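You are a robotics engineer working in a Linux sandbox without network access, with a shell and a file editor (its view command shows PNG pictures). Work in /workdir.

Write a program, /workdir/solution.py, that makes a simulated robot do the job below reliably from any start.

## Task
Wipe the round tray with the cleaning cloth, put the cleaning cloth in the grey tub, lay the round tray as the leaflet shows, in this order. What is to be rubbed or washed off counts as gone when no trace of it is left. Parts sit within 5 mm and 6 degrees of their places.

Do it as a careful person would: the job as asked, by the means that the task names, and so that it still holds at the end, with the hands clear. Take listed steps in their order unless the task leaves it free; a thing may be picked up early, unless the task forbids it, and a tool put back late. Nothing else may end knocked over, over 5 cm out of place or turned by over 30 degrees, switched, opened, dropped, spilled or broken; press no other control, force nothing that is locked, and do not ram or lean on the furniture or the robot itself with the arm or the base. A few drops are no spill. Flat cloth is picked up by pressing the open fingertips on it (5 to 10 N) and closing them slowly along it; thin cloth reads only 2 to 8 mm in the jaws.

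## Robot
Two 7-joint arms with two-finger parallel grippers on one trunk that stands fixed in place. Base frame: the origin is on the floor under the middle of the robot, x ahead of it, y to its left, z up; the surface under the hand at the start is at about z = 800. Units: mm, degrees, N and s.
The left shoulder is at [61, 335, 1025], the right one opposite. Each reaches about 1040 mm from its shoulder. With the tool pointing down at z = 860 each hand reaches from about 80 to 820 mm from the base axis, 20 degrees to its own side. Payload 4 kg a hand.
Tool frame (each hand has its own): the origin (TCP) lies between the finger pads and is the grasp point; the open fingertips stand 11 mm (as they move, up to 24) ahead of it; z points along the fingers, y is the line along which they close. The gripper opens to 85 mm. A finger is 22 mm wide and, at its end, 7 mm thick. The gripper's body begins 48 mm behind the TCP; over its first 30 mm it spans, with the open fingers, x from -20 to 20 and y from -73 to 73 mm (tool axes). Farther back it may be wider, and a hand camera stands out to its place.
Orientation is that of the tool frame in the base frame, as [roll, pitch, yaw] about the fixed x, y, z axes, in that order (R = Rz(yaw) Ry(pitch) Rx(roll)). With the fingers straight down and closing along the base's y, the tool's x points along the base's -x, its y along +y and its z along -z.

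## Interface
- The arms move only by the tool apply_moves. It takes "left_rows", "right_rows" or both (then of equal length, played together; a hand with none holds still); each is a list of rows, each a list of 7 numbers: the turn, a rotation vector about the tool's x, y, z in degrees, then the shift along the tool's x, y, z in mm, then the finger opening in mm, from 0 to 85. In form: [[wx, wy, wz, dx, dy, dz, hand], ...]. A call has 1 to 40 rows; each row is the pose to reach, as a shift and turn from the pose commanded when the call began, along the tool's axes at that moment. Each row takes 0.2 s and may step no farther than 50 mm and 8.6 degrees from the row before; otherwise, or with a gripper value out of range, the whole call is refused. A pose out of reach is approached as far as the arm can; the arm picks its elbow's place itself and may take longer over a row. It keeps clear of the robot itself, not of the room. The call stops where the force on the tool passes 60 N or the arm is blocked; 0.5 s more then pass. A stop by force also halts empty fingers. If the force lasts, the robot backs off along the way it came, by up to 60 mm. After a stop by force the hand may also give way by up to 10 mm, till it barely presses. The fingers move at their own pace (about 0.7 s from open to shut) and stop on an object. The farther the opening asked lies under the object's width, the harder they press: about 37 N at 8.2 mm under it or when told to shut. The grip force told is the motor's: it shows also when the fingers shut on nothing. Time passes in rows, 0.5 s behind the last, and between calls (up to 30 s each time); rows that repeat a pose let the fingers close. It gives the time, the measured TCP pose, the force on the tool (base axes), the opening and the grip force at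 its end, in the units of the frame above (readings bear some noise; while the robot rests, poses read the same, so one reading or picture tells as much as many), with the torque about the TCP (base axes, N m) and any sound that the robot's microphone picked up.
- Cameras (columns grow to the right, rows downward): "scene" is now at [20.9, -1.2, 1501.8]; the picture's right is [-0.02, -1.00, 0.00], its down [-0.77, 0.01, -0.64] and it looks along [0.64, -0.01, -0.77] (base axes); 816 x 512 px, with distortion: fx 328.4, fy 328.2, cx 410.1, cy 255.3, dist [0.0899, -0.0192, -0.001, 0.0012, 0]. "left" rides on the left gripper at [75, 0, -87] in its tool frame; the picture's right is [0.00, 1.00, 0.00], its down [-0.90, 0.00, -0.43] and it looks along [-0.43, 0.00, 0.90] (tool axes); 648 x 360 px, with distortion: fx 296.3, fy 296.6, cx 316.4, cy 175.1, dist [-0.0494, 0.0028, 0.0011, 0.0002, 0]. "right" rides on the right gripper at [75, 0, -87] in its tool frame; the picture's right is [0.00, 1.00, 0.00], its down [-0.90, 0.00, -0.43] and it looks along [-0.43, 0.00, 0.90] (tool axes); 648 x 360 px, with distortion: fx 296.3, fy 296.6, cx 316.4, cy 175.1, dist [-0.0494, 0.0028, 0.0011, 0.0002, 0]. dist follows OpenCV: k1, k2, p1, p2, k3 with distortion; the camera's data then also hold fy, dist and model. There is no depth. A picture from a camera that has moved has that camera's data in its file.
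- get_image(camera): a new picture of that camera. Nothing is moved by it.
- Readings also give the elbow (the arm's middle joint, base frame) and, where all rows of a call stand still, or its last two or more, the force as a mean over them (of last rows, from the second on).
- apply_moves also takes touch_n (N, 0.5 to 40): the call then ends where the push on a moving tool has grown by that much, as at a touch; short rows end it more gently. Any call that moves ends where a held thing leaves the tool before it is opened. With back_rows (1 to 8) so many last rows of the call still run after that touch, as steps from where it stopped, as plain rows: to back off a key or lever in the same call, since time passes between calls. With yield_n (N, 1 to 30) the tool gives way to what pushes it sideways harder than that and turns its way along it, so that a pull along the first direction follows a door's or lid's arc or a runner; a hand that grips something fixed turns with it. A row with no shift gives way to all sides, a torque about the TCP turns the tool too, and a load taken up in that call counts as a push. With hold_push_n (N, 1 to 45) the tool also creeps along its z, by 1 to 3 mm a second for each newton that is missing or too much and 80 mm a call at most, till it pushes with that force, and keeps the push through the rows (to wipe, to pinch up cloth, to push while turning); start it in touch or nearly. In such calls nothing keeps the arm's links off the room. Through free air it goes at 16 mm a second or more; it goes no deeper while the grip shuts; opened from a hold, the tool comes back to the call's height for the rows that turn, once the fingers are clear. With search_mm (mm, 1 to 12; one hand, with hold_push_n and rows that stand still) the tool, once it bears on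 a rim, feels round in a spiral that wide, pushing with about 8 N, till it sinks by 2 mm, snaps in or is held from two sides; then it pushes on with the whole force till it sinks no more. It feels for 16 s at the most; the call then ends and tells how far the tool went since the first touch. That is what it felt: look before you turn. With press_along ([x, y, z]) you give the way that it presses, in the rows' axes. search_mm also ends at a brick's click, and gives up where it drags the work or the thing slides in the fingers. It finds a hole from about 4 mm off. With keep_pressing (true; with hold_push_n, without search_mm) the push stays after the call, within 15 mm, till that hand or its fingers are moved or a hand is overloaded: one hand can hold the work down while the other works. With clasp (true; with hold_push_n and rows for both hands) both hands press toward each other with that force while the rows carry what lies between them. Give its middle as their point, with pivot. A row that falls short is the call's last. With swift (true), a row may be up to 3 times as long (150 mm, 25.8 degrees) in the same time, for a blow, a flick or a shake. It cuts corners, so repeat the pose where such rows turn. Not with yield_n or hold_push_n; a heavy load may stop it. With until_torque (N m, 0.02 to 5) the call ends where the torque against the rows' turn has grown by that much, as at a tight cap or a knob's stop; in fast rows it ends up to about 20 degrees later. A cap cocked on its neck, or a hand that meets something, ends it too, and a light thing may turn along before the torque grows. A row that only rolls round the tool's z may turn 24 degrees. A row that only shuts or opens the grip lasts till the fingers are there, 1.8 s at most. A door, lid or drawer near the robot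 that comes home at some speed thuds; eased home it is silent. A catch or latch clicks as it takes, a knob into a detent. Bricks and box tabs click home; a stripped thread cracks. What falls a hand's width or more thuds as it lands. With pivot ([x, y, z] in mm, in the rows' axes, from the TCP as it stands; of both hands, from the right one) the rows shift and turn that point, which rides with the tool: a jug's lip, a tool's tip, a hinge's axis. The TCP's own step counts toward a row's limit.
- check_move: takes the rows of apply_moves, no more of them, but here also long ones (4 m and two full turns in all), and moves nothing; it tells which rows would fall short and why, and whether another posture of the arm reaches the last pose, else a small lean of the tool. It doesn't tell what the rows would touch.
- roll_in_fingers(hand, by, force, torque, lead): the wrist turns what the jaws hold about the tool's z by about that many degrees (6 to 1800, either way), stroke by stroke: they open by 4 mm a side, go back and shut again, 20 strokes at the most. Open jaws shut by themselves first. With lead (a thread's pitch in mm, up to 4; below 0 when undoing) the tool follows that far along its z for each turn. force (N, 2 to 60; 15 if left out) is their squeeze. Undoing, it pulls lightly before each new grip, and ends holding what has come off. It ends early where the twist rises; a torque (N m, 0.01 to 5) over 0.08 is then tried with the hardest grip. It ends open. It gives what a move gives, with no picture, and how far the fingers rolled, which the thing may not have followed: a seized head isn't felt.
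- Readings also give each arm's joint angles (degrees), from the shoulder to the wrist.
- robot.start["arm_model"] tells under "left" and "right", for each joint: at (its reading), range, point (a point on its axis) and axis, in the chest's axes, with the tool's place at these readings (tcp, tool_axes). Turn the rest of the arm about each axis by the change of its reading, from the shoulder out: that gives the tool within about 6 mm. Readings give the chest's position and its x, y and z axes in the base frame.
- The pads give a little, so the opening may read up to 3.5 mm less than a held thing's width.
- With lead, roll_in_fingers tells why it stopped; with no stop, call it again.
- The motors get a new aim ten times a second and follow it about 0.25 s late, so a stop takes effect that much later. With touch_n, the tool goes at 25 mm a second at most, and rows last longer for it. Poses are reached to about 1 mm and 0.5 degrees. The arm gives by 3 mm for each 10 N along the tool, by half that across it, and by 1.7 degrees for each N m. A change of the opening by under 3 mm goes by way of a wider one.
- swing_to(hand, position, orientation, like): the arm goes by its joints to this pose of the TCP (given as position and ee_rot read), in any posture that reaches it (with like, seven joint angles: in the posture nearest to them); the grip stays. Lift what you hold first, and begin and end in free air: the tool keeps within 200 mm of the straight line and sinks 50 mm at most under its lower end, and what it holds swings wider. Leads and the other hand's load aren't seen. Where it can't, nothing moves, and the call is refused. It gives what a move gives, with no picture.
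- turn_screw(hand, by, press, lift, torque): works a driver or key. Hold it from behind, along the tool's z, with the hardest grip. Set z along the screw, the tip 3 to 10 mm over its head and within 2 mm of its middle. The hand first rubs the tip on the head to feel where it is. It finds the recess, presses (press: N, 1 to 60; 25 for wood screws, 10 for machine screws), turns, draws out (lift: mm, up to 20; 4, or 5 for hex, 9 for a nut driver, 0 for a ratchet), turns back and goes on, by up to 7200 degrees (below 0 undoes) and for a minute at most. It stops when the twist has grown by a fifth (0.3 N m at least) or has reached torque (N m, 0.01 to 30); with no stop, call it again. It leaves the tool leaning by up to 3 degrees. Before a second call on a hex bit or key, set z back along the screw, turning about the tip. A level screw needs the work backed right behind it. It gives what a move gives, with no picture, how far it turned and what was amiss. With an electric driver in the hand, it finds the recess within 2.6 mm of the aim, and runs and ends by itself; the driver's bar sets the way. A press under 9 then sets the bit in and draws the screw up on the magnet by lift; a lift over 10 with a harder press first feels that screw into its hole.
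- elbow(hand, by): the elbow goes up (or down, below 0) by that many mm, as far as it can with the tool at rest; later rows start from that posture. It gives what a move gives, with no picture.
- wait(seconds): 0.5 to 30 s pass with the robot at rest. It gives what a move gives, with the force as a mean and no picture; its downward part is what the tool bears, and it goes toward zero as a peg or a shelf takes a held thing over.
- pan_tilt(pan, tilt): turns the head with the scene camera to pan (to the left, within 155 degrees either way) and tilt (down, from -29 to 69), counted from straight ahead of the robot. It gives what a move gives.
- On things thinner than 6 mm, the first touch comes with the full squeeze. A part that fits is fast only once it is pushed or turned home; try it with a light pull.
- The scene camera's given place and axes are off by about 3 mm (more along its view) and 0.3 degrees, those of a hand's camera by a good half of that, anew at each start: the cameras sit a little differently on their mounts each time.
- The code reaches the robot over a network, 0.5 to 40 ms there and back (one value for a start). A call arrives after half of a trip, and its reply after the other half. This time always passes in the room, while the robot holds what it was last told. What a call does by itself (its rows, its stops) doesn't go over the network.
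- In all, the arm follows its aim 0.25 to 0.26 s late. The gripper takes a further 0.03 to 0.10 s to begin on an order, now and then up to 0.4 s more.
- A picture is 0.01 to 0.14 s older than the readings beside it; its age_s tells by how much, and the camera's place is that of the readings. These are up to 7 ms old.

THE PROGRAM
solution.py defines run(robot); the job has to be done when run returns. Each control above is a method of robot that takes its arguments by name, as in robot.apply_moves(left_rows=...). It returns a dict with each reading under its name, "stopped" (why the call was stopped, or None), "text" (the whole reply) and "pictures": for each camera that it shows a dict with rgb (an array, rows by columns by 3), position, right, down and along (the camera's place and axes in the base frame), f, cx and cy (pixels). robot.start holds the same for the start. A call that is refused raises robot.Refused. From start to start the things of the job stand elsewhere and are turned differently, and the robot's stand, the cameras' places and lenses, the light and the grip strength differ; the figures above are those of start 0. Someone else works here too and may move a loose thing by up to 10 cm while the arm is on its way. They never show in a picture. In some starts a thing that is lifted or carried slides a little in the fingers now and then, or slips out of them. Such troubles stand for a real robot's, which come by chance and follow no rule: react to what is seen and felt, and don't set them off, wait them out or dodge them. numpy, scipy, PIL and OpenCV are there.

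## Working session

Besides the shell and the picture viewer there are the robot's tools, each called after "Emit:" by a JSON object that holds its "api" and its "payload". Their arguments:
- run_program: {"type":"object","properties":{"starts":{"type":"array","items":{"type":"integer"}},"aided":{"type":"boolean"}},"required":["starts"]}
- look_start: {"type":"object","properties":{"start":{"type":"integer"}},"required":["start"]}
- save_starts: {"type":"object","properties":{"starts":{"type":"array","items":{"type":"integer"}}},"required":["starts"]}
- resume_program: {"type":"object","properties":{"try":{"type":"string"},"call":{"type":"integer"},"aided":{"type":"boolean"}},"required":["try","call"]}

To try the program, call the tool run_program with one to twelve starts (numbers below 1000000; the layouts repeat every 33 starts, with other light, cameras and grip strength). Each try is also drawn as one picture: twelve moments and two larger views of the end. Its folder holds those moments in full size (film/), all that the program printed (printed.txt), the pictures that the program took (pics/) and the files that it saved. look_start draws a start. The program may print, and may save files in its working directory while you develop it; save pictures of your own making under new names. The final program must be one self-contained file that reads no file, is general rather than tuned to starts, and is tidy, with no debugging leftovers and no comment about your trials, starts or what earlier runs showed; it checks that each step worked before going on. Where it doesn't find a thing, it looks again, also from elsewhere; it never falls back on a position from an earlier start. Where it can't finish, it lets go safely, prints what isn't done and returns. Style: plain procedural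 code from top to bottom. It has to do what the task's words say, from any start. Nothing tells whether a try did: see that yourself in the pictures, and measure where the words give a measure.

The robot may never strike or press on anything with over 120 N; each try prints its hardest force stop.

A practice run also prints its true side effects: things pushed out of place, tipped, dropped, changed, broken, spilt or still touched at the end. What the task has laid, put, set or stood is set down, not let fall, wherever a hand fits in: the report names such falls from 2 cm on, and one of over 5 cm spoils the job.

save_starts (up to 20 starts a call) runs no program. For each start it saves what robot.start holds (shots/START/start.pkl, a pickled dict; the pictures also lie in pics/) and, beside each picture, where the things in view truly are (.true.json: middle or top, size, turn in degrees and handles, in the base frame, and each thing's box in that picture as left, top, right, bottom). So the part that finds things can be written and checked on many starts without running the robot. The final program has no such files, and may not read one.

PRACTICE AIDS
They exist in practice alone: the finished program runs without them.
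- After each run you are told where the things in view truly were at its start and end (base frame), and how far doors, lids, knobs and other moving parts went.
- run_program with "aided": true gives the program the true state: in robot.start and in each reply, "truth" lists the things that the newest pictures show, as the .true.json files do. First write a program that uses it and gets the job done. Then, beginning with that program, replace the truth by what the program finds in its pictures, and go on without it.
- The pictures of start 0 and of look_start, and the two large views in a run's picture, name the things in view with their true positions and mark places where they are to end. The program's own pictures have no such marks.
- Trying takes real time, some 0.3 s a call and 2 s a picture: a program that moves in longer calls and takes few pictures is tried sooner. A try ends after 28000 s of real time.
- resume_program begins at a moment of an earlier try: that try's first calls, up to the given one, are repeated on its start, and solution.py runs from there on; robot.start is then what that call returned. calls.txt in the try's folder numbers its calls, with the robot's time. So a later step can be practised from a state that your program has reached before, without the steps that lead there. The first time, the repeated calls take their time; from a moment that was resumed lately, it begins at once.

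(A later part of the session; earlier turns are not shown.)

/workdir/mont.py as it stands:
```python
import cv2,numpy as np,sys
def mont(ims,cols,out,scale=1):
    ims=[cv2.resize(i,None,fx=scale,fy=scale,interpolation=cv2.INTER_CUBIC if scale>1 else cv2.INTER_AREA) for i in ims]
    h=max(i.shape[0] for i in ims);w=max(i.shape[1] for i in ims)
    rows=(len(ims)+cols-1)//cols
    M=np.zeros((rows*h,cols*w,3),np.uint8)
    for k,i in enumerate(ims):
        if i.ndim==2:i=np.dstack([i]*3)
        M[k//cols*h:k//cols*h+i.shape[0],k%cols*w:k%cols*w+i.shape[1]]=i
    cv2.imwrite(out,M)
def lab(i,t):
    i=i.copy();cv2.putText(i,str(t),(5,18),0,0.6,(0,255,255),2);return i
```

```bash
cd /workdir; cat src/c_move.py src/d_plan.py; sed -n 660,800p runs/024_start497/log.txt | cut -c1-220
```

```text
# ---------------------------------------------------------------- moving
# A pose is (x, y, z, heading, tilt): the heading is the side the camera is on, the tilt swings the fingers to it.

def tool_axes(pose):
    return Rotation.from_euler("xyz", pose[..., [4, 4, 3]] * [0, -1, 1] + [180, 0, 0], degrees=True).as_matrix()


def at_height(pose, z):
    return np.r_[pose[:2], z, pose[3:]]


def raised(pose, by):
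    return at_height(pose, pose[2] + by)


def bearing(hand, point):
    return np.degrees(np.arctan2(point[..., 1] - SHOULDER[hand][1], point[..., 0] - SHOULDER[hand][0]))


def in_reach(hand, pose, nearest=280):
    stretch = np.linalg.norm(pose[..., :3] - 309.5 * tool_axes(pose)[..., 2] - SHOULDER[hand], axis=-1)
    return (nearest < stretch) & (stretch < 712) & (np.abs(pose[..., 3] - bearing(hand, pose)) < 120)


def note(job, reply):
    for hand in SHOULDER:
        if hand + "_position" in reply:
            arm = job[hand]
            axes = Rotation.from_euler("xyz", reply[hand + "_ee_rot"], degrees=True).as_matrix()
            heading = arm["pose"][3] + wrap(np.degrees(np.arctan2(axes[0, 1], -axes[1, 1])) - arm["pose"][3])
            arm.update(at=np.array(reply[hand + "_position"], float), axes=axes, width=reply[hand + "_width"])
            arm["pose"] = np.r_[arm["at"], heading, np.degrees(np.arcsin(axes[2, 0]))]
    return reply.get("stopped")


def move(job, hand, stops, step=45.0, rest=0, **options):
    """Go through the stops along straight lines; gives the reason if the arm was stopped."""
    arm = job[hand]
    poses = [arm["pose"]]
    for stop in stops:
        way = stop - poses[-1]
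        count = int(max(np.linalg.norm(way[:3]) / step, np.linalg.norm(way[3:]) / 7.5)) + 1
        poses += list(poses[-1] + np.outer(np.arange(1, count + 1) / count, way))
    poses = poses[1:] + poses[-1:] * rest
    for batch in np.array_split(poses, (len(poses) + 23) // 24):
        rows = np.c_[Rotation.from_matrix(arm["axes"].T @ tool_axes(batch)).as_rotvec(degrees=True),
                     (batch[:, :3] - arm["at"]) @ arm["axes"]]
        lead = int(max(np.linalg.norm(rows[0, :3]) / 8.5, np.linalg.norm(rows[0, 3:]) / 49)) + 1
        rows = [[*row, arm["opening"]] for row in np.r_[np.outer(np.arange(1, lead) / lead, rows[0]), rows].tolist()]
        arm["pose"][3] = batch[len(batch) // 2][3]
        stopped = note(job, job["robot"].apply_moves(**{hand + "_rows": rows}, **options))
        if stopped:
            return stopped
        if np.linalg.norm(arm["pose"] - batch[-1]) > 20 and "hold_push_n" not in options:
            return "the arm fell short"
    return None


def settle(job, hand, pose):
    """Take out what error is left after a move."""
    for _ in range(2):
        error = job[hand]["pose"] - pose
        if np.abs(error[:3]).max() < 1.1 and np.abs(error[3:]).max() < 0.7 or move(job, hand, [pose], touch_n=6):
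            return


def set_opening(job, hand, *openings, **options):
    rows = [[0.0] * 6 + [float(opening)] for opening in np.clip(openings, 0, 85)]
    job[hand]["opening"] = rows[-1][6]
    return note(job, job["robot"].apply_moves(**{hand + "_rows": rows}, **options))


def let_go(job, hand, opening):
    job[hand]["load"] = None
    set_opening(job, hand, *np.linspace(job[hand]["width"], opening, 3)[1:], opening)
    move(job, hand, [raised(job[hand]["pose"], 40)], step=15)


def set_out(job, hand, pose, opening):
    """Lift an empty hand over the top of everything on the counter, with the other one out of its way."""
    arm, other = job[hand], "left" if hand == "right" else "right"
    if pose is not PARK[hand] and np.linalg.norm(job[other]["at"] - PARK[other][:3]) > 150:
        park(job, other)
    if arm["at"][2] < TRAVEL - 15:
        move(job, hand, [at_height(arm["pose"], TRAVEL)])
    arm["opening"] = float(opening)


def swing(job, hand, pose):
    """Take an empty hand to a high pose by the joints, which also brings the arm into its plain posture."""
    arm, side, ahead = job[hand], 1 if hand == "right" else -1, float(bearing(hand, pose))
    set_out(job, hand, pose, 85)
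    move(job, hand, [np.r_[0.7 * arm["at"][:2] + 0.3 * pose[:2], max(arm["at"][2], 1040), arm["pose"][3:]]])
    posture = [side * ahead, 25, 0, 80, 0, 70, side * (float(pose[3]) - ahead)]
    angles = Rotation.from_matrix(tool_axes(pose)).as_euler("xyz", degrees=True).tolist()
    try:
        reply = job["robot"].swing_to(hand=hand, position=pose[:3].tolist(), orientation=angles, like=posture)
        arm["pose"][3] = pose[3]
        note(job, reply)
    except job["robot"].Refused:
        move(job, hand, [pose])


def travel(job, hand, pose, opening=85.0):
    """Take an empty hand to a pose from above; false if it does not get there."""
    above = at_height(pose, max(pose[2], TRAVEL))
    for _ in range(2):
        set_out(job, hand, pose, opening)
        if not move(job, hand, [above], rest=1) and np.linalg.norm(job[hand]["pose"] - above) < 8:
            return pose[2] >= TRAVEL or not move(job, hand, [pose], touch_n=4)
        swing(job, hand, PARK[hand])
    return False


def park(job, hand):
    if np.linalg.norm(job[hand]["pose"] - PARK[hand]) > 10:
        swing(job, hand, PARK[hand])


def snap(job, camera):
    picture = job["robot"].get_image(camera=camera)["pictures"][camera]
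    if camera == "scene":
        return make_view(picture, shift=job["scene shift"])
    arm = job[camera]
    return make_view(picture, arm, arm["axes"] @ arm["camera shift"])


def viewpoint(hand, point, distance, turn=0.0):
    """A pose from which the hand's camera looks down on a point, with the wrist well off the shoulder if it can be."""
    stances = (20, 20), (10, 0), (0, -30), (30, 50), (40, 100), (0, -90), (50, 150)
    for nearest, (tilt, back) in product((370, 280), stances):
        pose = np.r_[point[:2], point[2] + distance, bearing(hand, point) + turn, tilt]
        pose[:3] -= tool_axes(pose) @ CAMERA + about_z(pose[3]) @ [back, 0, 0]
        pose[2] = max(pose[2], TRAVEL)
        if in_reach(hand, pose, nearest):
            return pose
    return None


def look_at(job, hand, point, distance=235.0, turn=0.0):
    for other_way in (0, 45, -45):
        pose = viewpoint(hand, point, distance, turn + other_way)
        if pose is not None and travel(job, hand, pose):
            return snap(job, hand)
    raise RuntimeError(f"the {hand} hand cannot look at {np.round(point)}")


# ---------------------------------------------------------------- planning

def hand_points(opening):
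    """Points on the outside of the hand, in the tool frame."""
    cuts = finger_sections(opening)
    cuts = np.concatenate([np.linspace(a, b, n) for a, b, n in zip(cuts, cuts[1:], (2, 5, 2, 5))])
    points = [(sx * x, side * y, z) for x, y0, y1, z in cuts for y in np.linspace(y0, y1, 3)
              for sx in (-1, -0.33, 0.33, 1) for side in (-1, 1)]
    for x0, x1, y, z in ((-20, 20, 22, -48), (-55, -20, 15, -82), (62, 97, 14, -84), (-38, 38, 38, -100),
                         (-45, 77, 50, -142), (-45, 45, 45, -190)):
        points += [(x, side * y, z) for x in np.linspace(x0, x1, 4) for side in (-1, 0, 1)]
    return np.array(points)


def gaps_to(item, points):
    """How far points are beside a thing, and how far over it; trays and the tub are hollow."""
    top = skin(item)[:, 2].max() if has_fallen(item) else item["foot"][2] + SHAPE[item["kind"]][3]
    out, over = beside(item, points), points[..., 2] - top
    if item["kind"] == "tray":
        over = over - np.minimum(out + 5, 0)
    if item["kind"] in FLOOR:
        out = np.maximum(out, -out - {"tray": 30, "steel": 5, "tub": 12}[item["kind"]])
    return out, over


def clearance(things, points):
    return min([30.0] + [np.maximum(*gaps_to(item, points)).min() for item in things])


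def others(job, part, place):
    """What stands in the way at a place: all but the part itself and what it rests on there."""
    return [job[kind] for kind in FLOOR] + [
        other for other in job["parts"] if other is not part and other is not support(job, place)]


def grip_pose(item, grip, heading, tilt):
    """The hand's pose for a grip; the tilt counts from the thing's own upright."""
    offset, _, width, contact, tips = grip
    upright, slant = axes_of(item)[:, 2], np.radians(min(abs(tilt), 45))
    pose = np.r_[item["foot"] + contact * upright, heading,
                 tilt - np.degrees(np.arctan2(upright @ about_z(heading)[:, 0], upright[2]))]
    _, across, ahead = tool_axes(pose).T
    reach = (contact - tips - 11 * np.sin(slant)) / np.cos(slant) - fingertip(width)
    pose[:3] += offset * (across - upright * (across @ upright)) + reach * ahead
    return pose


def rate_poses(job, hand, part, place, grip, heading, tilt):
    """Merit, clearance, pose and opening for the hand that holds the part at a place."""
    pose = grip_pose(place, grip, heading, tilt)
    top = max(TRAVEL, pose[2] - place["foot"][2] + COUNTER + 115)
    if not (-48 < pose[4] < 58 and in_reach(hand, pose) and in_reach(hand, at_height(pose, top))):
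        return []
    if abs(tilt) > 30 and ((skin(place) - pose[:3]) @ tool_axes(pose)[:, 2]).min() < -45:
        return []
    axes, near = tool_axes(pose), [item for item in others(job, part, place) if beside(item, pose[:3]) < 170]
    failures = sum(np.linalg.norm((pose - failed) * [1, 1, 1, 0.4, 1]) < 12 for failed in job["failed grips"])
    cost = ((heading - bearing(hand, pose)) / 80) ** 2 + 4 * failures + 40 * abs(axes[:, 1] @ axes_of(place)[:, 2])
    clear, rated = 30.0, []
    for gap in (3, 5.5, 9):
        opening = min(85.0, grip[2] + 2 * gap)
        clear = min(clear, clearance(near, pose[:3] + hand_points(opening) @ axes.T))
        if clear > 1:
            merit = min(clear, 7) + 2 * min(clear, 3) + 0.4 * min(clear, gap) + 0.03 * clear - cost
            rated.append((merit, clear, pose, opening))
    return rated


def best_pose(job, hand, part, place, grip, side, tilt, turns=(0,)):
    """The best rated way to have the part in this grip at a place, or None."""
    rated, ahead = [], bearing(hand, place["foot"])
    all_round = leaning(place) + np.arange(0, 360, 180 if has_fallen(place) else 12)
    for turned in [dict(place, yaw=place["yaw"] + turn) for turn in turns]:
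        for heading in all_round if side is None else [turned["yaw"] + grip[1] + side]:
            rated += rate_poses(job, hand, part, turned, grip, ahead + wrap(heading - ahead), tilt)
    return max(rated, key=lambda rating: rating[0], default=None)


def plan_transfer(job, hand, part, goal):
    """The best way for one hand to take a part to a goal, or None."""
    best, kind = None, part["kind"]
    if clearance(others(job, part, goal), skin(goal)) < 1:
        return None
    for grip in FALLEN_GRIPS if has_fallen(part) else GRIPS[kind]:
        pinch = grip[2] < 10
        cost = 10 * (pinch or has_fallen(goal)) + has_fallen(part) * abs(grip[3] - 50) / 8
        tilts = np.outer([-1, 1], [35, 45, 57, 72, 90, 108, 125]).flat if has_fallen(part) else (0, 8, 15, 22, 30)
        for side, tilt in product([None] if is_round(kind) else [90, -90], (0, 6) if pinch else tilts):
            take = best_pose(job, hand, part, part, grip, side, tilt)
            put = take and best_pose(job, hand, part, goal, grip, side, tilt, (0, 180) if kind == "dish" else (0,))
            if put:
                merit = take[0] + put[0] - max(abs(take[2][4]), abs(put[2][4])) / 10 - cost
                if best is None or merit > best["merit"]:
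                    best = dict(merit=merit, clear=min(take[1], put[1]), hand=hand, part=part, goal=goal, grip=grip,
                                tilt=tilt, take=take[2], wide=take[3], put=put[2], loose=put[3])
    return best


def in_basin(job, points, margin):
    """The basin is an oval to the left of the round tray."""
    offsets = (points - job["tray"]["foot"])[..., :2] - [60, 400]
    return np.linalg.norm(offsets / np.add([200, 245], margin), axis=-1) < 1


def overlap(plan):
    """How far the fingers reach down over the part, and so how far it can slide without leaving them."""
    return min(SHAPE[plan["part"]["kind"]][3] - plan["grip"][4], 36)


def plan_route(job, plan, start, end, extra):
    """Stops from one pose to over another that keep the held part low, round tall things and off the basin."""
    part, take, steel = plan["part"], plan["take"], job["steel"]["foot"]
    margin = max(14, overlap(plan) + 4) + extra
    corners = np.array([start[:2], end[:2], steel[:2] - 60, steel[:2] + [150, 130]])
    spots = plan_grid((corners.min(axis=0) + corners.max(axis=0)) / 2, np.ptp(corners, axis=0) / 2 + 12, 12)
    spots = np.r_[[start[:2], end[:2]], spots.reshape(-1, 3)[:, :2]]
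    gone, left = (np.linalg.norm(spots - pose[:2], axis=1) + 0.1 for pose in (start, end))
    poses = start + np.outer(gone / (gone + left), end - start)
    poses[:, :3] = np.c_[spots, np.zeros(len(spots))]
    held = (skin(part) - take[:3]) @ tool_axes(take)
    points = poses[:, None, :3] + np.r_[held, hand_points(plan["grip"][2])] @ tool_axes(poses).transpose(0, 2, 1)
    hang, wide = -points[..., 2].min(axis=1), np.minimum(14 + extra, 0.8 + 0.3 * np.minimum(gone, left))
    poses[:, 2] = COUNTER + FLOOR["tray"] + margin + hang
    risk = 1.0 + 50 * in_basin(job, poses[:, :3], 35) + 20 * (beside(job["tub"], poses[:, :3]) < 10)
    for item in [job[kind] for kind in FLOOR] + [other for other in job["parts"] if other is not part]:
        near = beside(item, poses[:, :3]) < 150
        out, over = gaps_to(item, points[near])
        poses[near, 2] = np.maximum(poses[near, 2], np.where(out < wide[near, None], margin - over, 0).max(axis=1))
        risk[near] += 3 * (out[:, :len(held)].min(axis=1) < 0)
    risk += ((poses[:, 2] - hang - COUNTER - margin + 14) / 25) ** 2 + 1000 * ~in_reach(plan["hand"], poses)
    a, b = cKDTree(spots).query_pairs(28, output_type="ndarray").T
    costs = (np.linalg.norm(spots[a] - spots[b], axis=1) + 2) * np.maximum(risk[a], risk[b])
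    onward = csgraph.dijkstra(csr_matrix((costs, (a, b)), shape=(len(spots),) * 2), False, 1, True)[1]
    chain = [0]
    while chain[-1] != 1:
        chain.append(onward[chain[-1]])
    stops = poses[chain]
    way = np.r_[0, np.cumsum(np.linalg.norm(np.diff(stops[:, :2], axis=0), axis=1))]
    stops[:, 2] = (stops[:, 2] - np.maximum(np.abs(way - way[:, None]) - 28, 0)).max(axis=1)
    return [*stops, at_height(end, max(end[2], stops[-1, 2]))]


def roomy_spots(job, size):
    """The roomiest spots on the steel tray for a thing of this radius."""
    steel = job["steel"]
    spots = plan_grid((0, 0), np.array(SHAPE["steel"][:2]) - size - 20, 8).reshape(-1, 3)
    spots = steel["foot"] + spots @ about_z(steel["yaw"]).T + FLOOR["steel"] * UP
    room = np.min([beside(item, spots) for item in job["parts"]] + [8 - 2 * beside(steel, spots) - size], axis=0) - size
    worth = np.where(room > 10, np.minimum(room, 45) - np.linalg.norm(spots - SHOULDER["right"], axis=1) / 40, -100)
< truncated lines 299-300 >
...   while len(chosen) < 5 and worth.max() > -100:
        chosen.append(spots[worth.argmax()])
        worth[np.linalg.norm(spots - chosen[-1], axis=1) < 45] = -100
    return chosen


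def free_places(job, part):
    """Places for setting a part down in between; a fallen beaker may also be laid down the other way round."""
    size = SHAPE[part["kind"]][0]
    yaws = [0] if is_round(part["kind"]) else LEAFLET_YAW + np.array([0, 45, -45, 90, -90])
    places = [thing(part["kind"], spot, yaw) for spot in roomy_spots(job, size) for yaw in yaws]
    if has_fallen(part):
        places += [on_its_side(spot + (size - BEAKER_TAPER / 2) * UP, bearing("right", spot) + turn)
                   for spot in roomy_spots(job, size + 9) for turn in (90, -90, 135, -135, 55, -55)]
    return places


def plan_relay(job, part, goal=None):
    """The best way to set a part aside where the right hand can take it on to its goal, or at least stand it up."""
    best, floor = None, COUNTER + FLOOR["steel"]
    for place in free_places(job, part):
        kept = dict(part)
        part.update(place)
        upright = thing(part["kind"], np.r_[middle_of(place)[:2], floor], place["yaw"])
        onward = plan_transfer(job, "right", part, goal or upright)
        part.update(kept)
        for hand in ("right", "left") if onward else ():
            plan = plan_transfer(job, hand, part, place)
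            if plan:
                plan.update(merit=plan["merit"] + onward["merit"], clear=min(plan["clear"], onward["clear"]))
                best = plan if best is None or plan["merit"] > best["merit"] else best
        if best and best["clear"] > 6:
            break
    return best


def plan_freeing(job, part):
    """Set an upset part aside, or first the neighbours that keep the hand from it, from the tallest down."""
    near = [other for other in job["parts"] if other is not part and beside(part, other["foot"]) < 75]
    steps, plan = [], plan_relay(job, part)
    for other in sorted(near, key=lambda item: -top_of(item)[2]):
        step = plan is None and on_top(job, other) is None and plan_relay(job, other)
        if step:
            steps.append(step)
            job = dict(job, parts=[step["goal"] if item is other else item for item in job["parts"]])
            plan = plan_relay(job, part)
    return plan and (steps + [plan])[0]


def plan_next(job, goals, spare):
    """Choose the next transfer: straight to a goal if it can be, else a relay, else clear a neighbour away."""
    pairs = [(part, goal) for goal in goals for part in spare if part["kind"] == goal["kind"]]
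    pairs.sort(key=lambda pair: apart(*pair) if apart(*pair) < 30 else 30)
    for part in [part for part in spare if part["upset"]] + [on_top(job, part) for part, _ in pairs]:
        plan = part and plan_freeing(job, part)
        if plan:
            return plan
    best = None
    for relay in (False, True):
        for part, goal in pairs:
            plan = plan_relay(job, part, goal) if relay else plan_transfer(job, "right", part, goal)
            if plan and (best is None or plan["clear"] > best["clear"]):
                best = plan
                if best["clear"] > 4:
                    return best
        if best and best["clear"] > 2:
            return best
    for part, goal in pairs:
        for other in sorted(spare, key=lambda item: beside(item, part["foot"])):
            if other is not part and min(beside(other, part["foot"]), beside(other, goal["foot"])) < 80:
                plan = plan_relay(job, other)
                if plan:
                    return plan
    return best
 513.0   CONF tray err [ 0.5 -0.2 -0. ] tilt 0
 513.0 follow <tray [ 693.1 -145.6  800. ] y-0.0 s0.98 lean[0. 0.]> . => <tray [ 692.5 -145.2  800. ] y-0.0 s0.96 lean[0. 0.]>
 513.0   CONF dish err [ 0.6 -0.8  0.4] tilt 0 dyaw 0.4
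 513.0 confirm <dish [ 643.6 -106.8  805. ] y-89.6 s0.86> . => 0.96
 513.0   CONF beaker err [ 0.8 -0.6  0. ] tilt 0
 513.0 confirm <beaker [ 743.8 -190.6  810. ] y-90.0 s0.63> . => 0.86
 513.0   CONF beaker err [-0.  -0.9  0. ] tilt 0
 513.0 confirm <beaker [ 743.  -100.9  810. ] y-90.0 s0.85> . => 0.99
 513.0 inspect_tray . => True
 513.0 transfer <plan right <beaker [ 743.  -100.9  810. ] y-90.0 s0.85>->[ 742.5 -101.   810. ] w57.6 take[333.9  11.  887.6  48.   15. ] put[ 742.6 -100.9  893.6   48.    15. ] c17.9 wide75.6> => True
 513.0 plan_next [<soap [ 643.3 -106.4  810. ] y-90.0>] [<soap [520.6 437.9 800. ] y-144.2 s0.66>] => <plan left <soap [520.6 437.9 800. ] y-144.2 s0.66>->[337.6 -11.6 804. ] w60 take[520.6 437.9 829.8 -54.2   0. ] put[3
 516.6   #288 r n4 [ 620.8 -224.9 1039.3] w 85.2 f [ 0.1 -0.4  0.2] q [11 22  3 83 -6 55 14] 
 518.8   #289 swing_to right [470.1, -469.9, 1079.9] [-19.6, 16.7, -0.6, 80.4, -0.1, 82.8, 3.9] None
 521.0   #290 l n8 [463.3 424.3 941. ] w 85.1 f [-1.  -0.7 -0.1] q [-23  15 -12 111   4  44  -4] 
 521.0   #291 pic left
 521.0   CONF soap err [-0.2 -0.2  0. ] tilt 0 dyaw -0.0
 521.0 confirm <soap [519.8 435.8 800. ] y-146.0 s0.66> . => 0.92
 521.0 look_closely <soap [519.8 435.8 800. ] y-146.0 s0.66> => True
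 521.0   CONF soap err [-0.2 -0.2  0. ] tilt 0 dyaw -0.0
 521.0 confirm <soap [519.8 435.8 800. ] y-146.0 s0.66> . => 0.91
 521.0 all_there . => True
 524.3   #292 l n11 [519.9 436.8 939. ] w 78.4 f [ 0.   0.5 -0.2] q [-31  31 -27  90  15  64  56] 
 527.8   #293 l n2 touch_n=4 [519.5 435.  865.3] w 78.4 f [ 0.2 -0.6  0.8] q [-29  36 -24  96  18  52  53] 
 527.8   #294 pic left
 527.8   CONF soap err [-0.3 -0.2  0. ] tilt 0 dyaw 0.2
 527.8 confirm <soap [519.7 435.8 800. ] y-145.8 s0.66> . => 0.80
 527.8   CONF soap err [-0.3 -0.2  0. ] tilt 0 dyaw 0.2
 527.8 confirm <soap [519.7 435.8 800. ] y-145.8 s0.66> . => 0.80
 527.8 all_there . => True
 529.5   #295 l n1 touch_n=4 [519.2 436.3 849. ] w 78.4 f [ 0.8  0.7 -0.1] q [-29  37 -24  97  19  50  53] 
 530.9   #296 l n1 touch_n=4 [520.6 435.4 829.6] w 78.4 f [-0.3  0.8  0.4] q [-28  39 -23  98  20  47  52] 
 532.2   #297 l n3 [520.6 435.4 829.7] w 60.0 f [ 0.3 -0.4 -0.5] q [-28  39 -23  98  20  47  52] 
 532.2 pick_up <plan left <soap [519.7 435.8 800. ] y-145.8 s0.66>->[337.6 -11.6 804. ] w60 take[520.6 435.4 829.7 -55.7   0.1] put[337.6 -11.6 833.8  45.    0. ] c7.6 wide78> => True
 533.1   #298 l n2 [520.4 435.9 841.9] w 60.0 f [-0.3  0.4 -0.1] q [-28  38 -24  97  19  49  52] 
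 535.1   #299 l n24 [458.9 354.6 858.5] w 48.3 f [-0.2  0.1 -0.5] q [-17  28 -19 111  13  42  26] stopped in row 7 (left hand): the held thing left the tool
 535.1 set_down <plan left <soap [519.7 435.8 800. ] y-145.8 s0.66>->[337.6 -11.6 804. ] w60 take[520.6 435.4 829.7 -55.7   0.1] put[337.6 -11.6 833.8  45.    0. ] c7.6 wide78> => False
 535.1 put_back left => None
 536.6   #300 l n3 [459.6 356.2 858.5] w 78.5 f [ 0.2  0.5 -0.6] q [-17  28 -19 111  13  43  26] 
 537.7   #301 l n3 [458.5 356.  898.6] w 78.5 f [-0.7 -0.2  0.1] q [-19  24 -20 108  10  49  29] 
 538.5   #302 l n1 [458.5 356.3 939.7] w 78.5 f [-0.4 -0.5  0.3] q [-20  20 -21 104   8  57  30] 
 540.4   #303 l n7 [401.2 352.1 991.1] w 84.9 f [-0.2 -0.1 -0.6] q [-20   2 -17 116   0  52   1] 
 540.4   #304 pic left
 543.7   #305 l n3 [446.7 407.9 940.6] w 84.9 f [ 0.5  0.1 -0.9] q [-22  13 -13 114   4  43  -4] 
 543.7   #306 pic left
 544.9   #307 l n3 [413.7 343.3 940.1] w 84.9 f [-0.5 -1.   0.2] q [-17   8 -17 121   4  41  -3] 
 544.9   #308 pic left
 546.4   #309 l n4 [394.3 454.7 939.8] w 84.9 f [-0.7  1.  -0.4] q [-28   8  -8 121   1  41   0] 
 546.4   #310 pic left
 546.4   LEAN <soap [505.1 418.4 802. ] y-142.7 s0.51 lean[  0.1 -12. ] UPSET> soap err [-1.2 -1.6  1.8] tilt 0 dyaw -1.7 False
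 546.4 measure_freely left <soap [505.1 418.4 802. ] y-142.7 s0.51 lean[  0.1 -12. ] UPSET> . => False
 546.4 look_closely <soap [505.1 418.4 802. ] y-142.7 s0.51 lean[  0.1 -12. ] UPSET> => False
 546.4   TRUTH soap[504.0, 420.0, 811.0]t0
 546.4 find_again left <soap [505.1 418.4 802. ] y-142.7 s0.51 lean[  0.1 -12. ] UPSET> [458.9 354.6 800. ] => False
 551.2   #311 l n3 [ 375.2  509.8 1039.2] w 84.9 f [ 0.1  0.3 -0.4] q [-35   2  -3 107  -2  61  13] 
 554.4   #312 swing_to left [329.8, 640.7, 1120.3] [-61.3, 6.0, -0.3, 89.3, -16.2, 76.5, 63.7] None
 557.5   #313 r n9 [ 635.2 -164.4 1028. ] w 85.2 f [ 0.   0.3 -0.3] q [  8  27 -12  78   7  55  -5] 
 557.5   #314 pic right
 557.5   CONF tray err [ 0.8 -0.5  0. ] tilt 0
 557.5 follow <tray [ 693.1 -145.6  800. ] y-0.0 s0.98 lean[0. 0.]> . => <tray [ 692.8 -145.5  800. ] y-0.0 s0.99 lean[ 0. -0.]>
 557.5   CONF lid err [ 0.1 -0.7  0.2] tilt 0
 557.5 confirm <lid [ 644.1 -199.7  857.7] y-90.0 s0.91> . => 0.94
 557.5   CONF dish err [ 0.9 -0.8  0.4] tilt 0 dyaw -0.1
 557.5 confirm <dish [ 643.9 -106.8  805. ] y-90.1 s0.86> . => 0.91
 557.5   CONF beaker err [ 1.2 -0.8  0. ] tilt 0
 557.5 confirm <beaker [ 744.2 -190.8  810. ] y-90.0 s0.63> . => 0.95
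 557.5   CONF beaker err [ 0.4 -1.2  0. ] tilt 0
 557.5 confirm <beaker [ 743.4 -101.2  810. ] y-90.0 s0.85> . => 0.94
 557.5 inspect_tray . => True
 557.5 transfer <plan left <soap [505.1 418.4 802. ] y-142.7 s0.51 lean[  0.1 -12. ] UPSET>->[337.6 -11.6 804. ] w60 take[520.6 437.9 829.8 -54.2   0. ] put[337.6 -11.6 833.8  45.    0. ] c6.2 wide78> => False
 559.9   #315 r n3 [ 585.4 -256.2 1040.4] w 85.2 f [-0.1  0.3  0.3] q [ -5  18 -14  90   2  53   8] 
 562.9   #316 swing_to right [470.4, -469.3, 1080.3] [-19.6, 16.7, -0.9, 80.2, 0.2, 83.0, 3.7] None
 562.9   #317 pic scene
 563.7   #318 l n1 [ 327.8  610.2 1119.7] w 84.9 f [ 0.1 -0.2 -0.3] q [-60   2  -1  94 -16  75  61] 
 564.9   #319 swing_to left [323.0, 539.7, 1093.8] [-56.2, -5.5, -4.0, 105.6, -15.6, 69.4, 56.4] None
 564.9   #320 pic left
 567.0   #321 r n4 [ 425.5 -313.4 1079.1] w 85.2 f [ 0.1 -0.2  0.3] q [ -4   8  -8  92   1  80 -19] 
 571.0   #322 swing_to right [323.1, 53.8, 1093.9] [67.6, 14.7, 1.7, 83.4, 16.7, 74.9, -69.3] None
 571.0   #323 pic right
 574.3   #324 r n10 [ 634.1 -163.9 1026.4] w 85.2 f [ 0.4  0.  -0.3] q [20 26  7 79 -5 55  4] 
 574.3   #325 pic right
 574.3   TRUTH
 574.3 survey => None
 574.3   SURVEY <lid [ 643.5 -199.9  857.7] y-90.0 s0.91> <dish [ 643.3 -106.7  805. ] y-89.9 s0.86> <jar [ 643.6 -200.3  805. ] y-90.0 s0.73> <coaster [ 743.8 -191.2  805. ] y-90.0 s0.65> <coaster [ 742.3 -101.6  805. ]
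 574.3 plan_next [<soap [ 643.3 -106.4  810. ] y-90.0>] [<soap [ 787.6 -204.1  805. ] y-114.4 s0.54>] => None
 580.3   #326 l n1 [ 325.5  569.7 1093.6] w 84.9 f [ 0.7  0.  -0.2] q [-57  -2  -2 102 -16  70  59] 
 581.6   #327 swing_to left [330.0, 640.3, 1119.7] [-59.3, 5.9, 1.8, 89.4, -16.4, 76.4, 63.8] None
 582.9   #328 r n3 [ 584.5 -254.2 1040. ] w 85.2 f [-0.4  0.2 -0.4] q [11 17  6 90 -7 53 15] 
 585.1   #329 swing_to right [469.5, -469.5, 1080.3] [-19.1, 16.8, -0.1, 80.2, 0.0, 83.2, 3.9] None
 585.1   #330 pic scene
 585.9   #331 l n1 [ 328.3  610.1 1120.2] w 84.9 f [ 0.4 -0.1  0.5] q [-58   2   1  94 -16  75  62] 
 587.1   #332 swing_to left [322.8, 539.5, 1094.1] [-54.2, -5.6, -2.3, 105.7, -15.3, 69.2, 56.1] None
 587.1   #333 pic left
 589.2   #334 r n4 [ 426.4 -313.3 1079.9] w 85.2 f [ 0.  -0.4  0.9] q [ -4   8  -7  92   1  81 -19] 
 593.2   #335 swing_to right [322.9, 54.1, 1093.2] [67.7, 14.8, 1.8, 83.2, 16.6, 75.2, -69.3] None
 593.2   #336 pic right
 596.5   #337 r n10 [ 635.4 -163.9 1027.3] w 85.2 f [ 1.  -1.1 -1.2] q [20 27  7 78 -5 55  4] 
 596.5   #338 pic right
 596.5   TRUTH
 596.5 survey => None
 596.5   SURVEY <lid [ 643.5 -199.9  857.7] y-90.0 s0.91> <dish [ 643.3 -106.7  805. ] y-89.9 s0.86> <jar [ 643.6 -200.3  805. ] y-90.0 s0.73> <coaster [ 743.8 -191.2  805. ] y-90.0 s0.65> <coaster [ 742.3 -101.6  805. ]
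 596.5 plan_next [<soap [ 643.3 -106.4  810. ] y-90.0>] [<soap [ 787.6 -204.1  805. ] y-114.4 s0.54>] => None
 600.8   #339 l n1 [ 325.6  570.4 1093.8] w 84.9 f [-0.7  1.   0.2] q [-55  -2   0 102 -16  70  59] 
 602.1   #340 swing_to left [330.1, 640.5, 1120.0] [-64.8, 6.1, -4.4, 89.2, -15.6, 76.2, 63.1] None
 604.0   #341 r n3 [ 586.4 -254.9 1040.5] w 85.2 f [0.9 0.9 1.6] q [11 18  6 90 -7 53 15] 
 606.2   #342 swing_to right [470.0, -469.2, 1079.9] [-19.7, 16.7, -0.9, 80.3, 0.1, 82.9, 4.1] None
 606.2   #343 pic scene
 606.9   #344 l n1 [ 327.5  610.7 1119.2] w 84.9 f [ 0.5 -0.4  0.1] q [-64   2  -5  94 -16  75  61] 
 608.2   #345 swing_to left [322.6, 539.5, 1093.5] [-60.2, -5.6, -7.5, 105.7, -16.0, 69.3, 57.0] None
 608.2   #346 pic left
 610.3   #347 r n4 [ 427.1 -312.7 1080.9] w 85.2 f [-0.5  0.2 -1.1] q [ -4   8  -8  91   1  81 -19] 
 614.3   #348 swing_to right [322.9, 54.3, 1094.0] [68.2, 14.7, 2.7, 83.2, 16.1, 75.0, -68.8] None
 614.3   #349 pic right
 617.6   #350 r n10 [ 635.1 -162.  1027.7] w 85.2 f [ 0.2 -0.3 -0.6] q [21 27  7 79 -5 55  4] 
 617.6   #351 pic right
 617.6   TRUTH
 617.6 survey => None
 617.6   SURVEY <lid [ 643.5 -199.9  857.7] y-90.0 s0.91> <dish [ 643.3 -106.7  805. ] y-89.9 s0.86> <jar [ 643.6 -200.3  805. ] y-90.0 s0.73> <coaster [ 743.8 -191.2  805. ] y-90.0 s0.65> <coaster [ 742.3 -101.6  805. ]
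 617.6 plan_next [<soap [ 643.3 -106.4  810. ] y-90.0>] [<soap [ 787.6 -204.1  805. ] y-114.4 s0.54>] => None
 622.2   #352 l n1 [ 325.   570.1 1093.4] w 84.9 f [0.5 0.6 0.3] q [-61  -2  -6 102 -16  70  60] 
 623.5   #353 swing_to left [330.0, 640.3, 1119.9] [-62.7, 6.0, -2.1, 89.4, -15.9, 76.2, 63.4] None
 625.4   #354 r n3 [ 586.  -255.  1040.7] w 85.2 f [-0.5  0.2 -0.2] q [11 17  7 90 -7 53 15] 
 627.6   #355 swing_to right [470.0, -469.5, 1080.4] [-19.3, 16.6, -0.3, 80.4, 0.0, 82.8, 4.2] None
 627.6   #356 pic scene
 628.4   #357 l n1 [ 327.4  610.1 1119.6] w 84.9 f [ 0.   0.2 -0.7] q [-61   2  -3  94 -16  75  62] 
 629.6   #358 swing_to left [322.9, 539.9, 1093.6] [-58.0, -5.5, -5.6, 105.7, -15.7, 69.3, 56.7] None
 629.6   #359 pic left
 631.1   #360 r n4 [ 426.8 -311.3 1080.7] w 85.2 f [-0.2  0.3 -0.1] q [ -4   8  -7  92   1  80 -19] 
 635.1   #361 swing_to right [323.4, 54.7, 1094.2] [67.5, 15.0, 1.6, 82.8, 16.6, 75.5, -69.2] None
 635.1   #362 pic right
 638.4   #363 r n10 [ 634.8 -162.6 1026.1] w 85.2 f [-0.8 -1.  -0.2] q [20 27  7 79 -5 55  4] 
 638.4   #364 pic right
 638.4   TRUTH
 638.4 survey => None
 638.4   SURVEY <lid [ 643.5 -199.9  857.7] y-90.0 s0.91> <dish [ 643.3 -106.7  805. ] y-89.9 s0.86> <jar [ 643.6 -200.3  805. ] y-90.0 s0.73> <coaster [ 743.8 -191.2  805. ] y-90.0 s0.65> <coaster [ 742.3 -101.6  805. ]
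 638.4 plan_next [<soap [ 643.3 -106.4  810. ] y-90.0>] [<soap [ 787.6 -204.1  805. ] y-114.4 s0.54>] => None
 638.4 PRINT Not done: lay the round tray (not in place: soap).
 643.1   #365 l n3 [ 323.1  540.1 1093.8] w 84.9 f [ 1.2  0.  -0.3] q [-58  -5  -6 106 -16  69  57] 
 644.3   #366 l n3 [ 323.1  539.7 1134.2] w 84.9 f [ 0.1 -0.5  0.3] q [-58  -6  -5  99 -15  77  55] 
 646.1   #367 r n3 [ 634.9 -162.7 1026.1] w 85.2 f [0.  0.5 0.2] q [20 27  7 79 -5 55  4] 
 647.3   #368 r n3 [ 634.5 -162.8 1066.7] w 85.2 f [ 0.1 -0.2  0. ] q [20 26  7 73 -4 62  4] 
 648.0   #369 l n1 [ 324.6  570.5 1133.8] w 84.9 f [0.4 0.3 0.2] q [-58  -3  -3  96 -15  77  58] 
```

```bash
cd /workdir; cat sh.py off.py; python sh.py 2 024_497:291,304,306,308,310,320
```

```text
import sys,cv2,glob,os,re
from mont import *
def picmap(r):
    ns=[int(m) for m in re.findall(r'#(\d+) pic',open(f'runs/{r}/log.txt').read())]
    F=sorted(glob.glob(f'runs/{r}/pics/*.png'),key=lambda f:int(os.path.basename(f).split('_')[0]));return dict(zip(ns,F[len(F)-len(ns):]))
if __name__=='__main__':
  ims=[]
  for a in sys.argv[2:]:
    r,ns=a.split(':');r=r.replace('_','_start');M=picmap(r)
    for n in ns.split(','):
        f=M[int(n)] if n[0]!='-' else list(M.values())[int(n)];im=cv2.imread(f)
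        if 'scene' in f: im=im[100:460,130:778] if not os.environ.get('C') else im[100:460,260:660]
        elif os.environ.get('C'):im=im[:,120:520]
        ims.append(lab(im,f'{r[9:]} #{n}'))
  mont(ims,int(sys.argv[1]),'v/m.png',float(os.environ.get('S',1)))
import glob,json,cv2,numpy as np,time,sys,os
from truth import truth
exec(open('src/a_head.py').read()+open('src/b_see.py').read())
np.set_printoptions(precision=1,suppress=True,linewidth=170)
def ld(f,width=85):
    c=json.load(open(f.replace('.png','.json')));c['rgb']=cv2.imread(f)[:,:,::-1].copy()
    tool=None
    if 'scene' not in f:
        a=np.radians(25.45);M=np.array([[0,1,0],[-np.cos(a),0,-np.sin(a)],[-np.sin(a),0,np.cos(a)]])
        R=np.array([c['right'],c['down'],c['along']]).T@M
        tool=dict(at=np.array(c['position'])-R@CAMERA,axes=R,width=width)
    v=make_view(c,tool);v['rgb']=c['rgb'];v['tool']=tool;return v
def pics(run,cam):return sorted(glob.glob(f'{run}/pics/*{cam}.png'))
```

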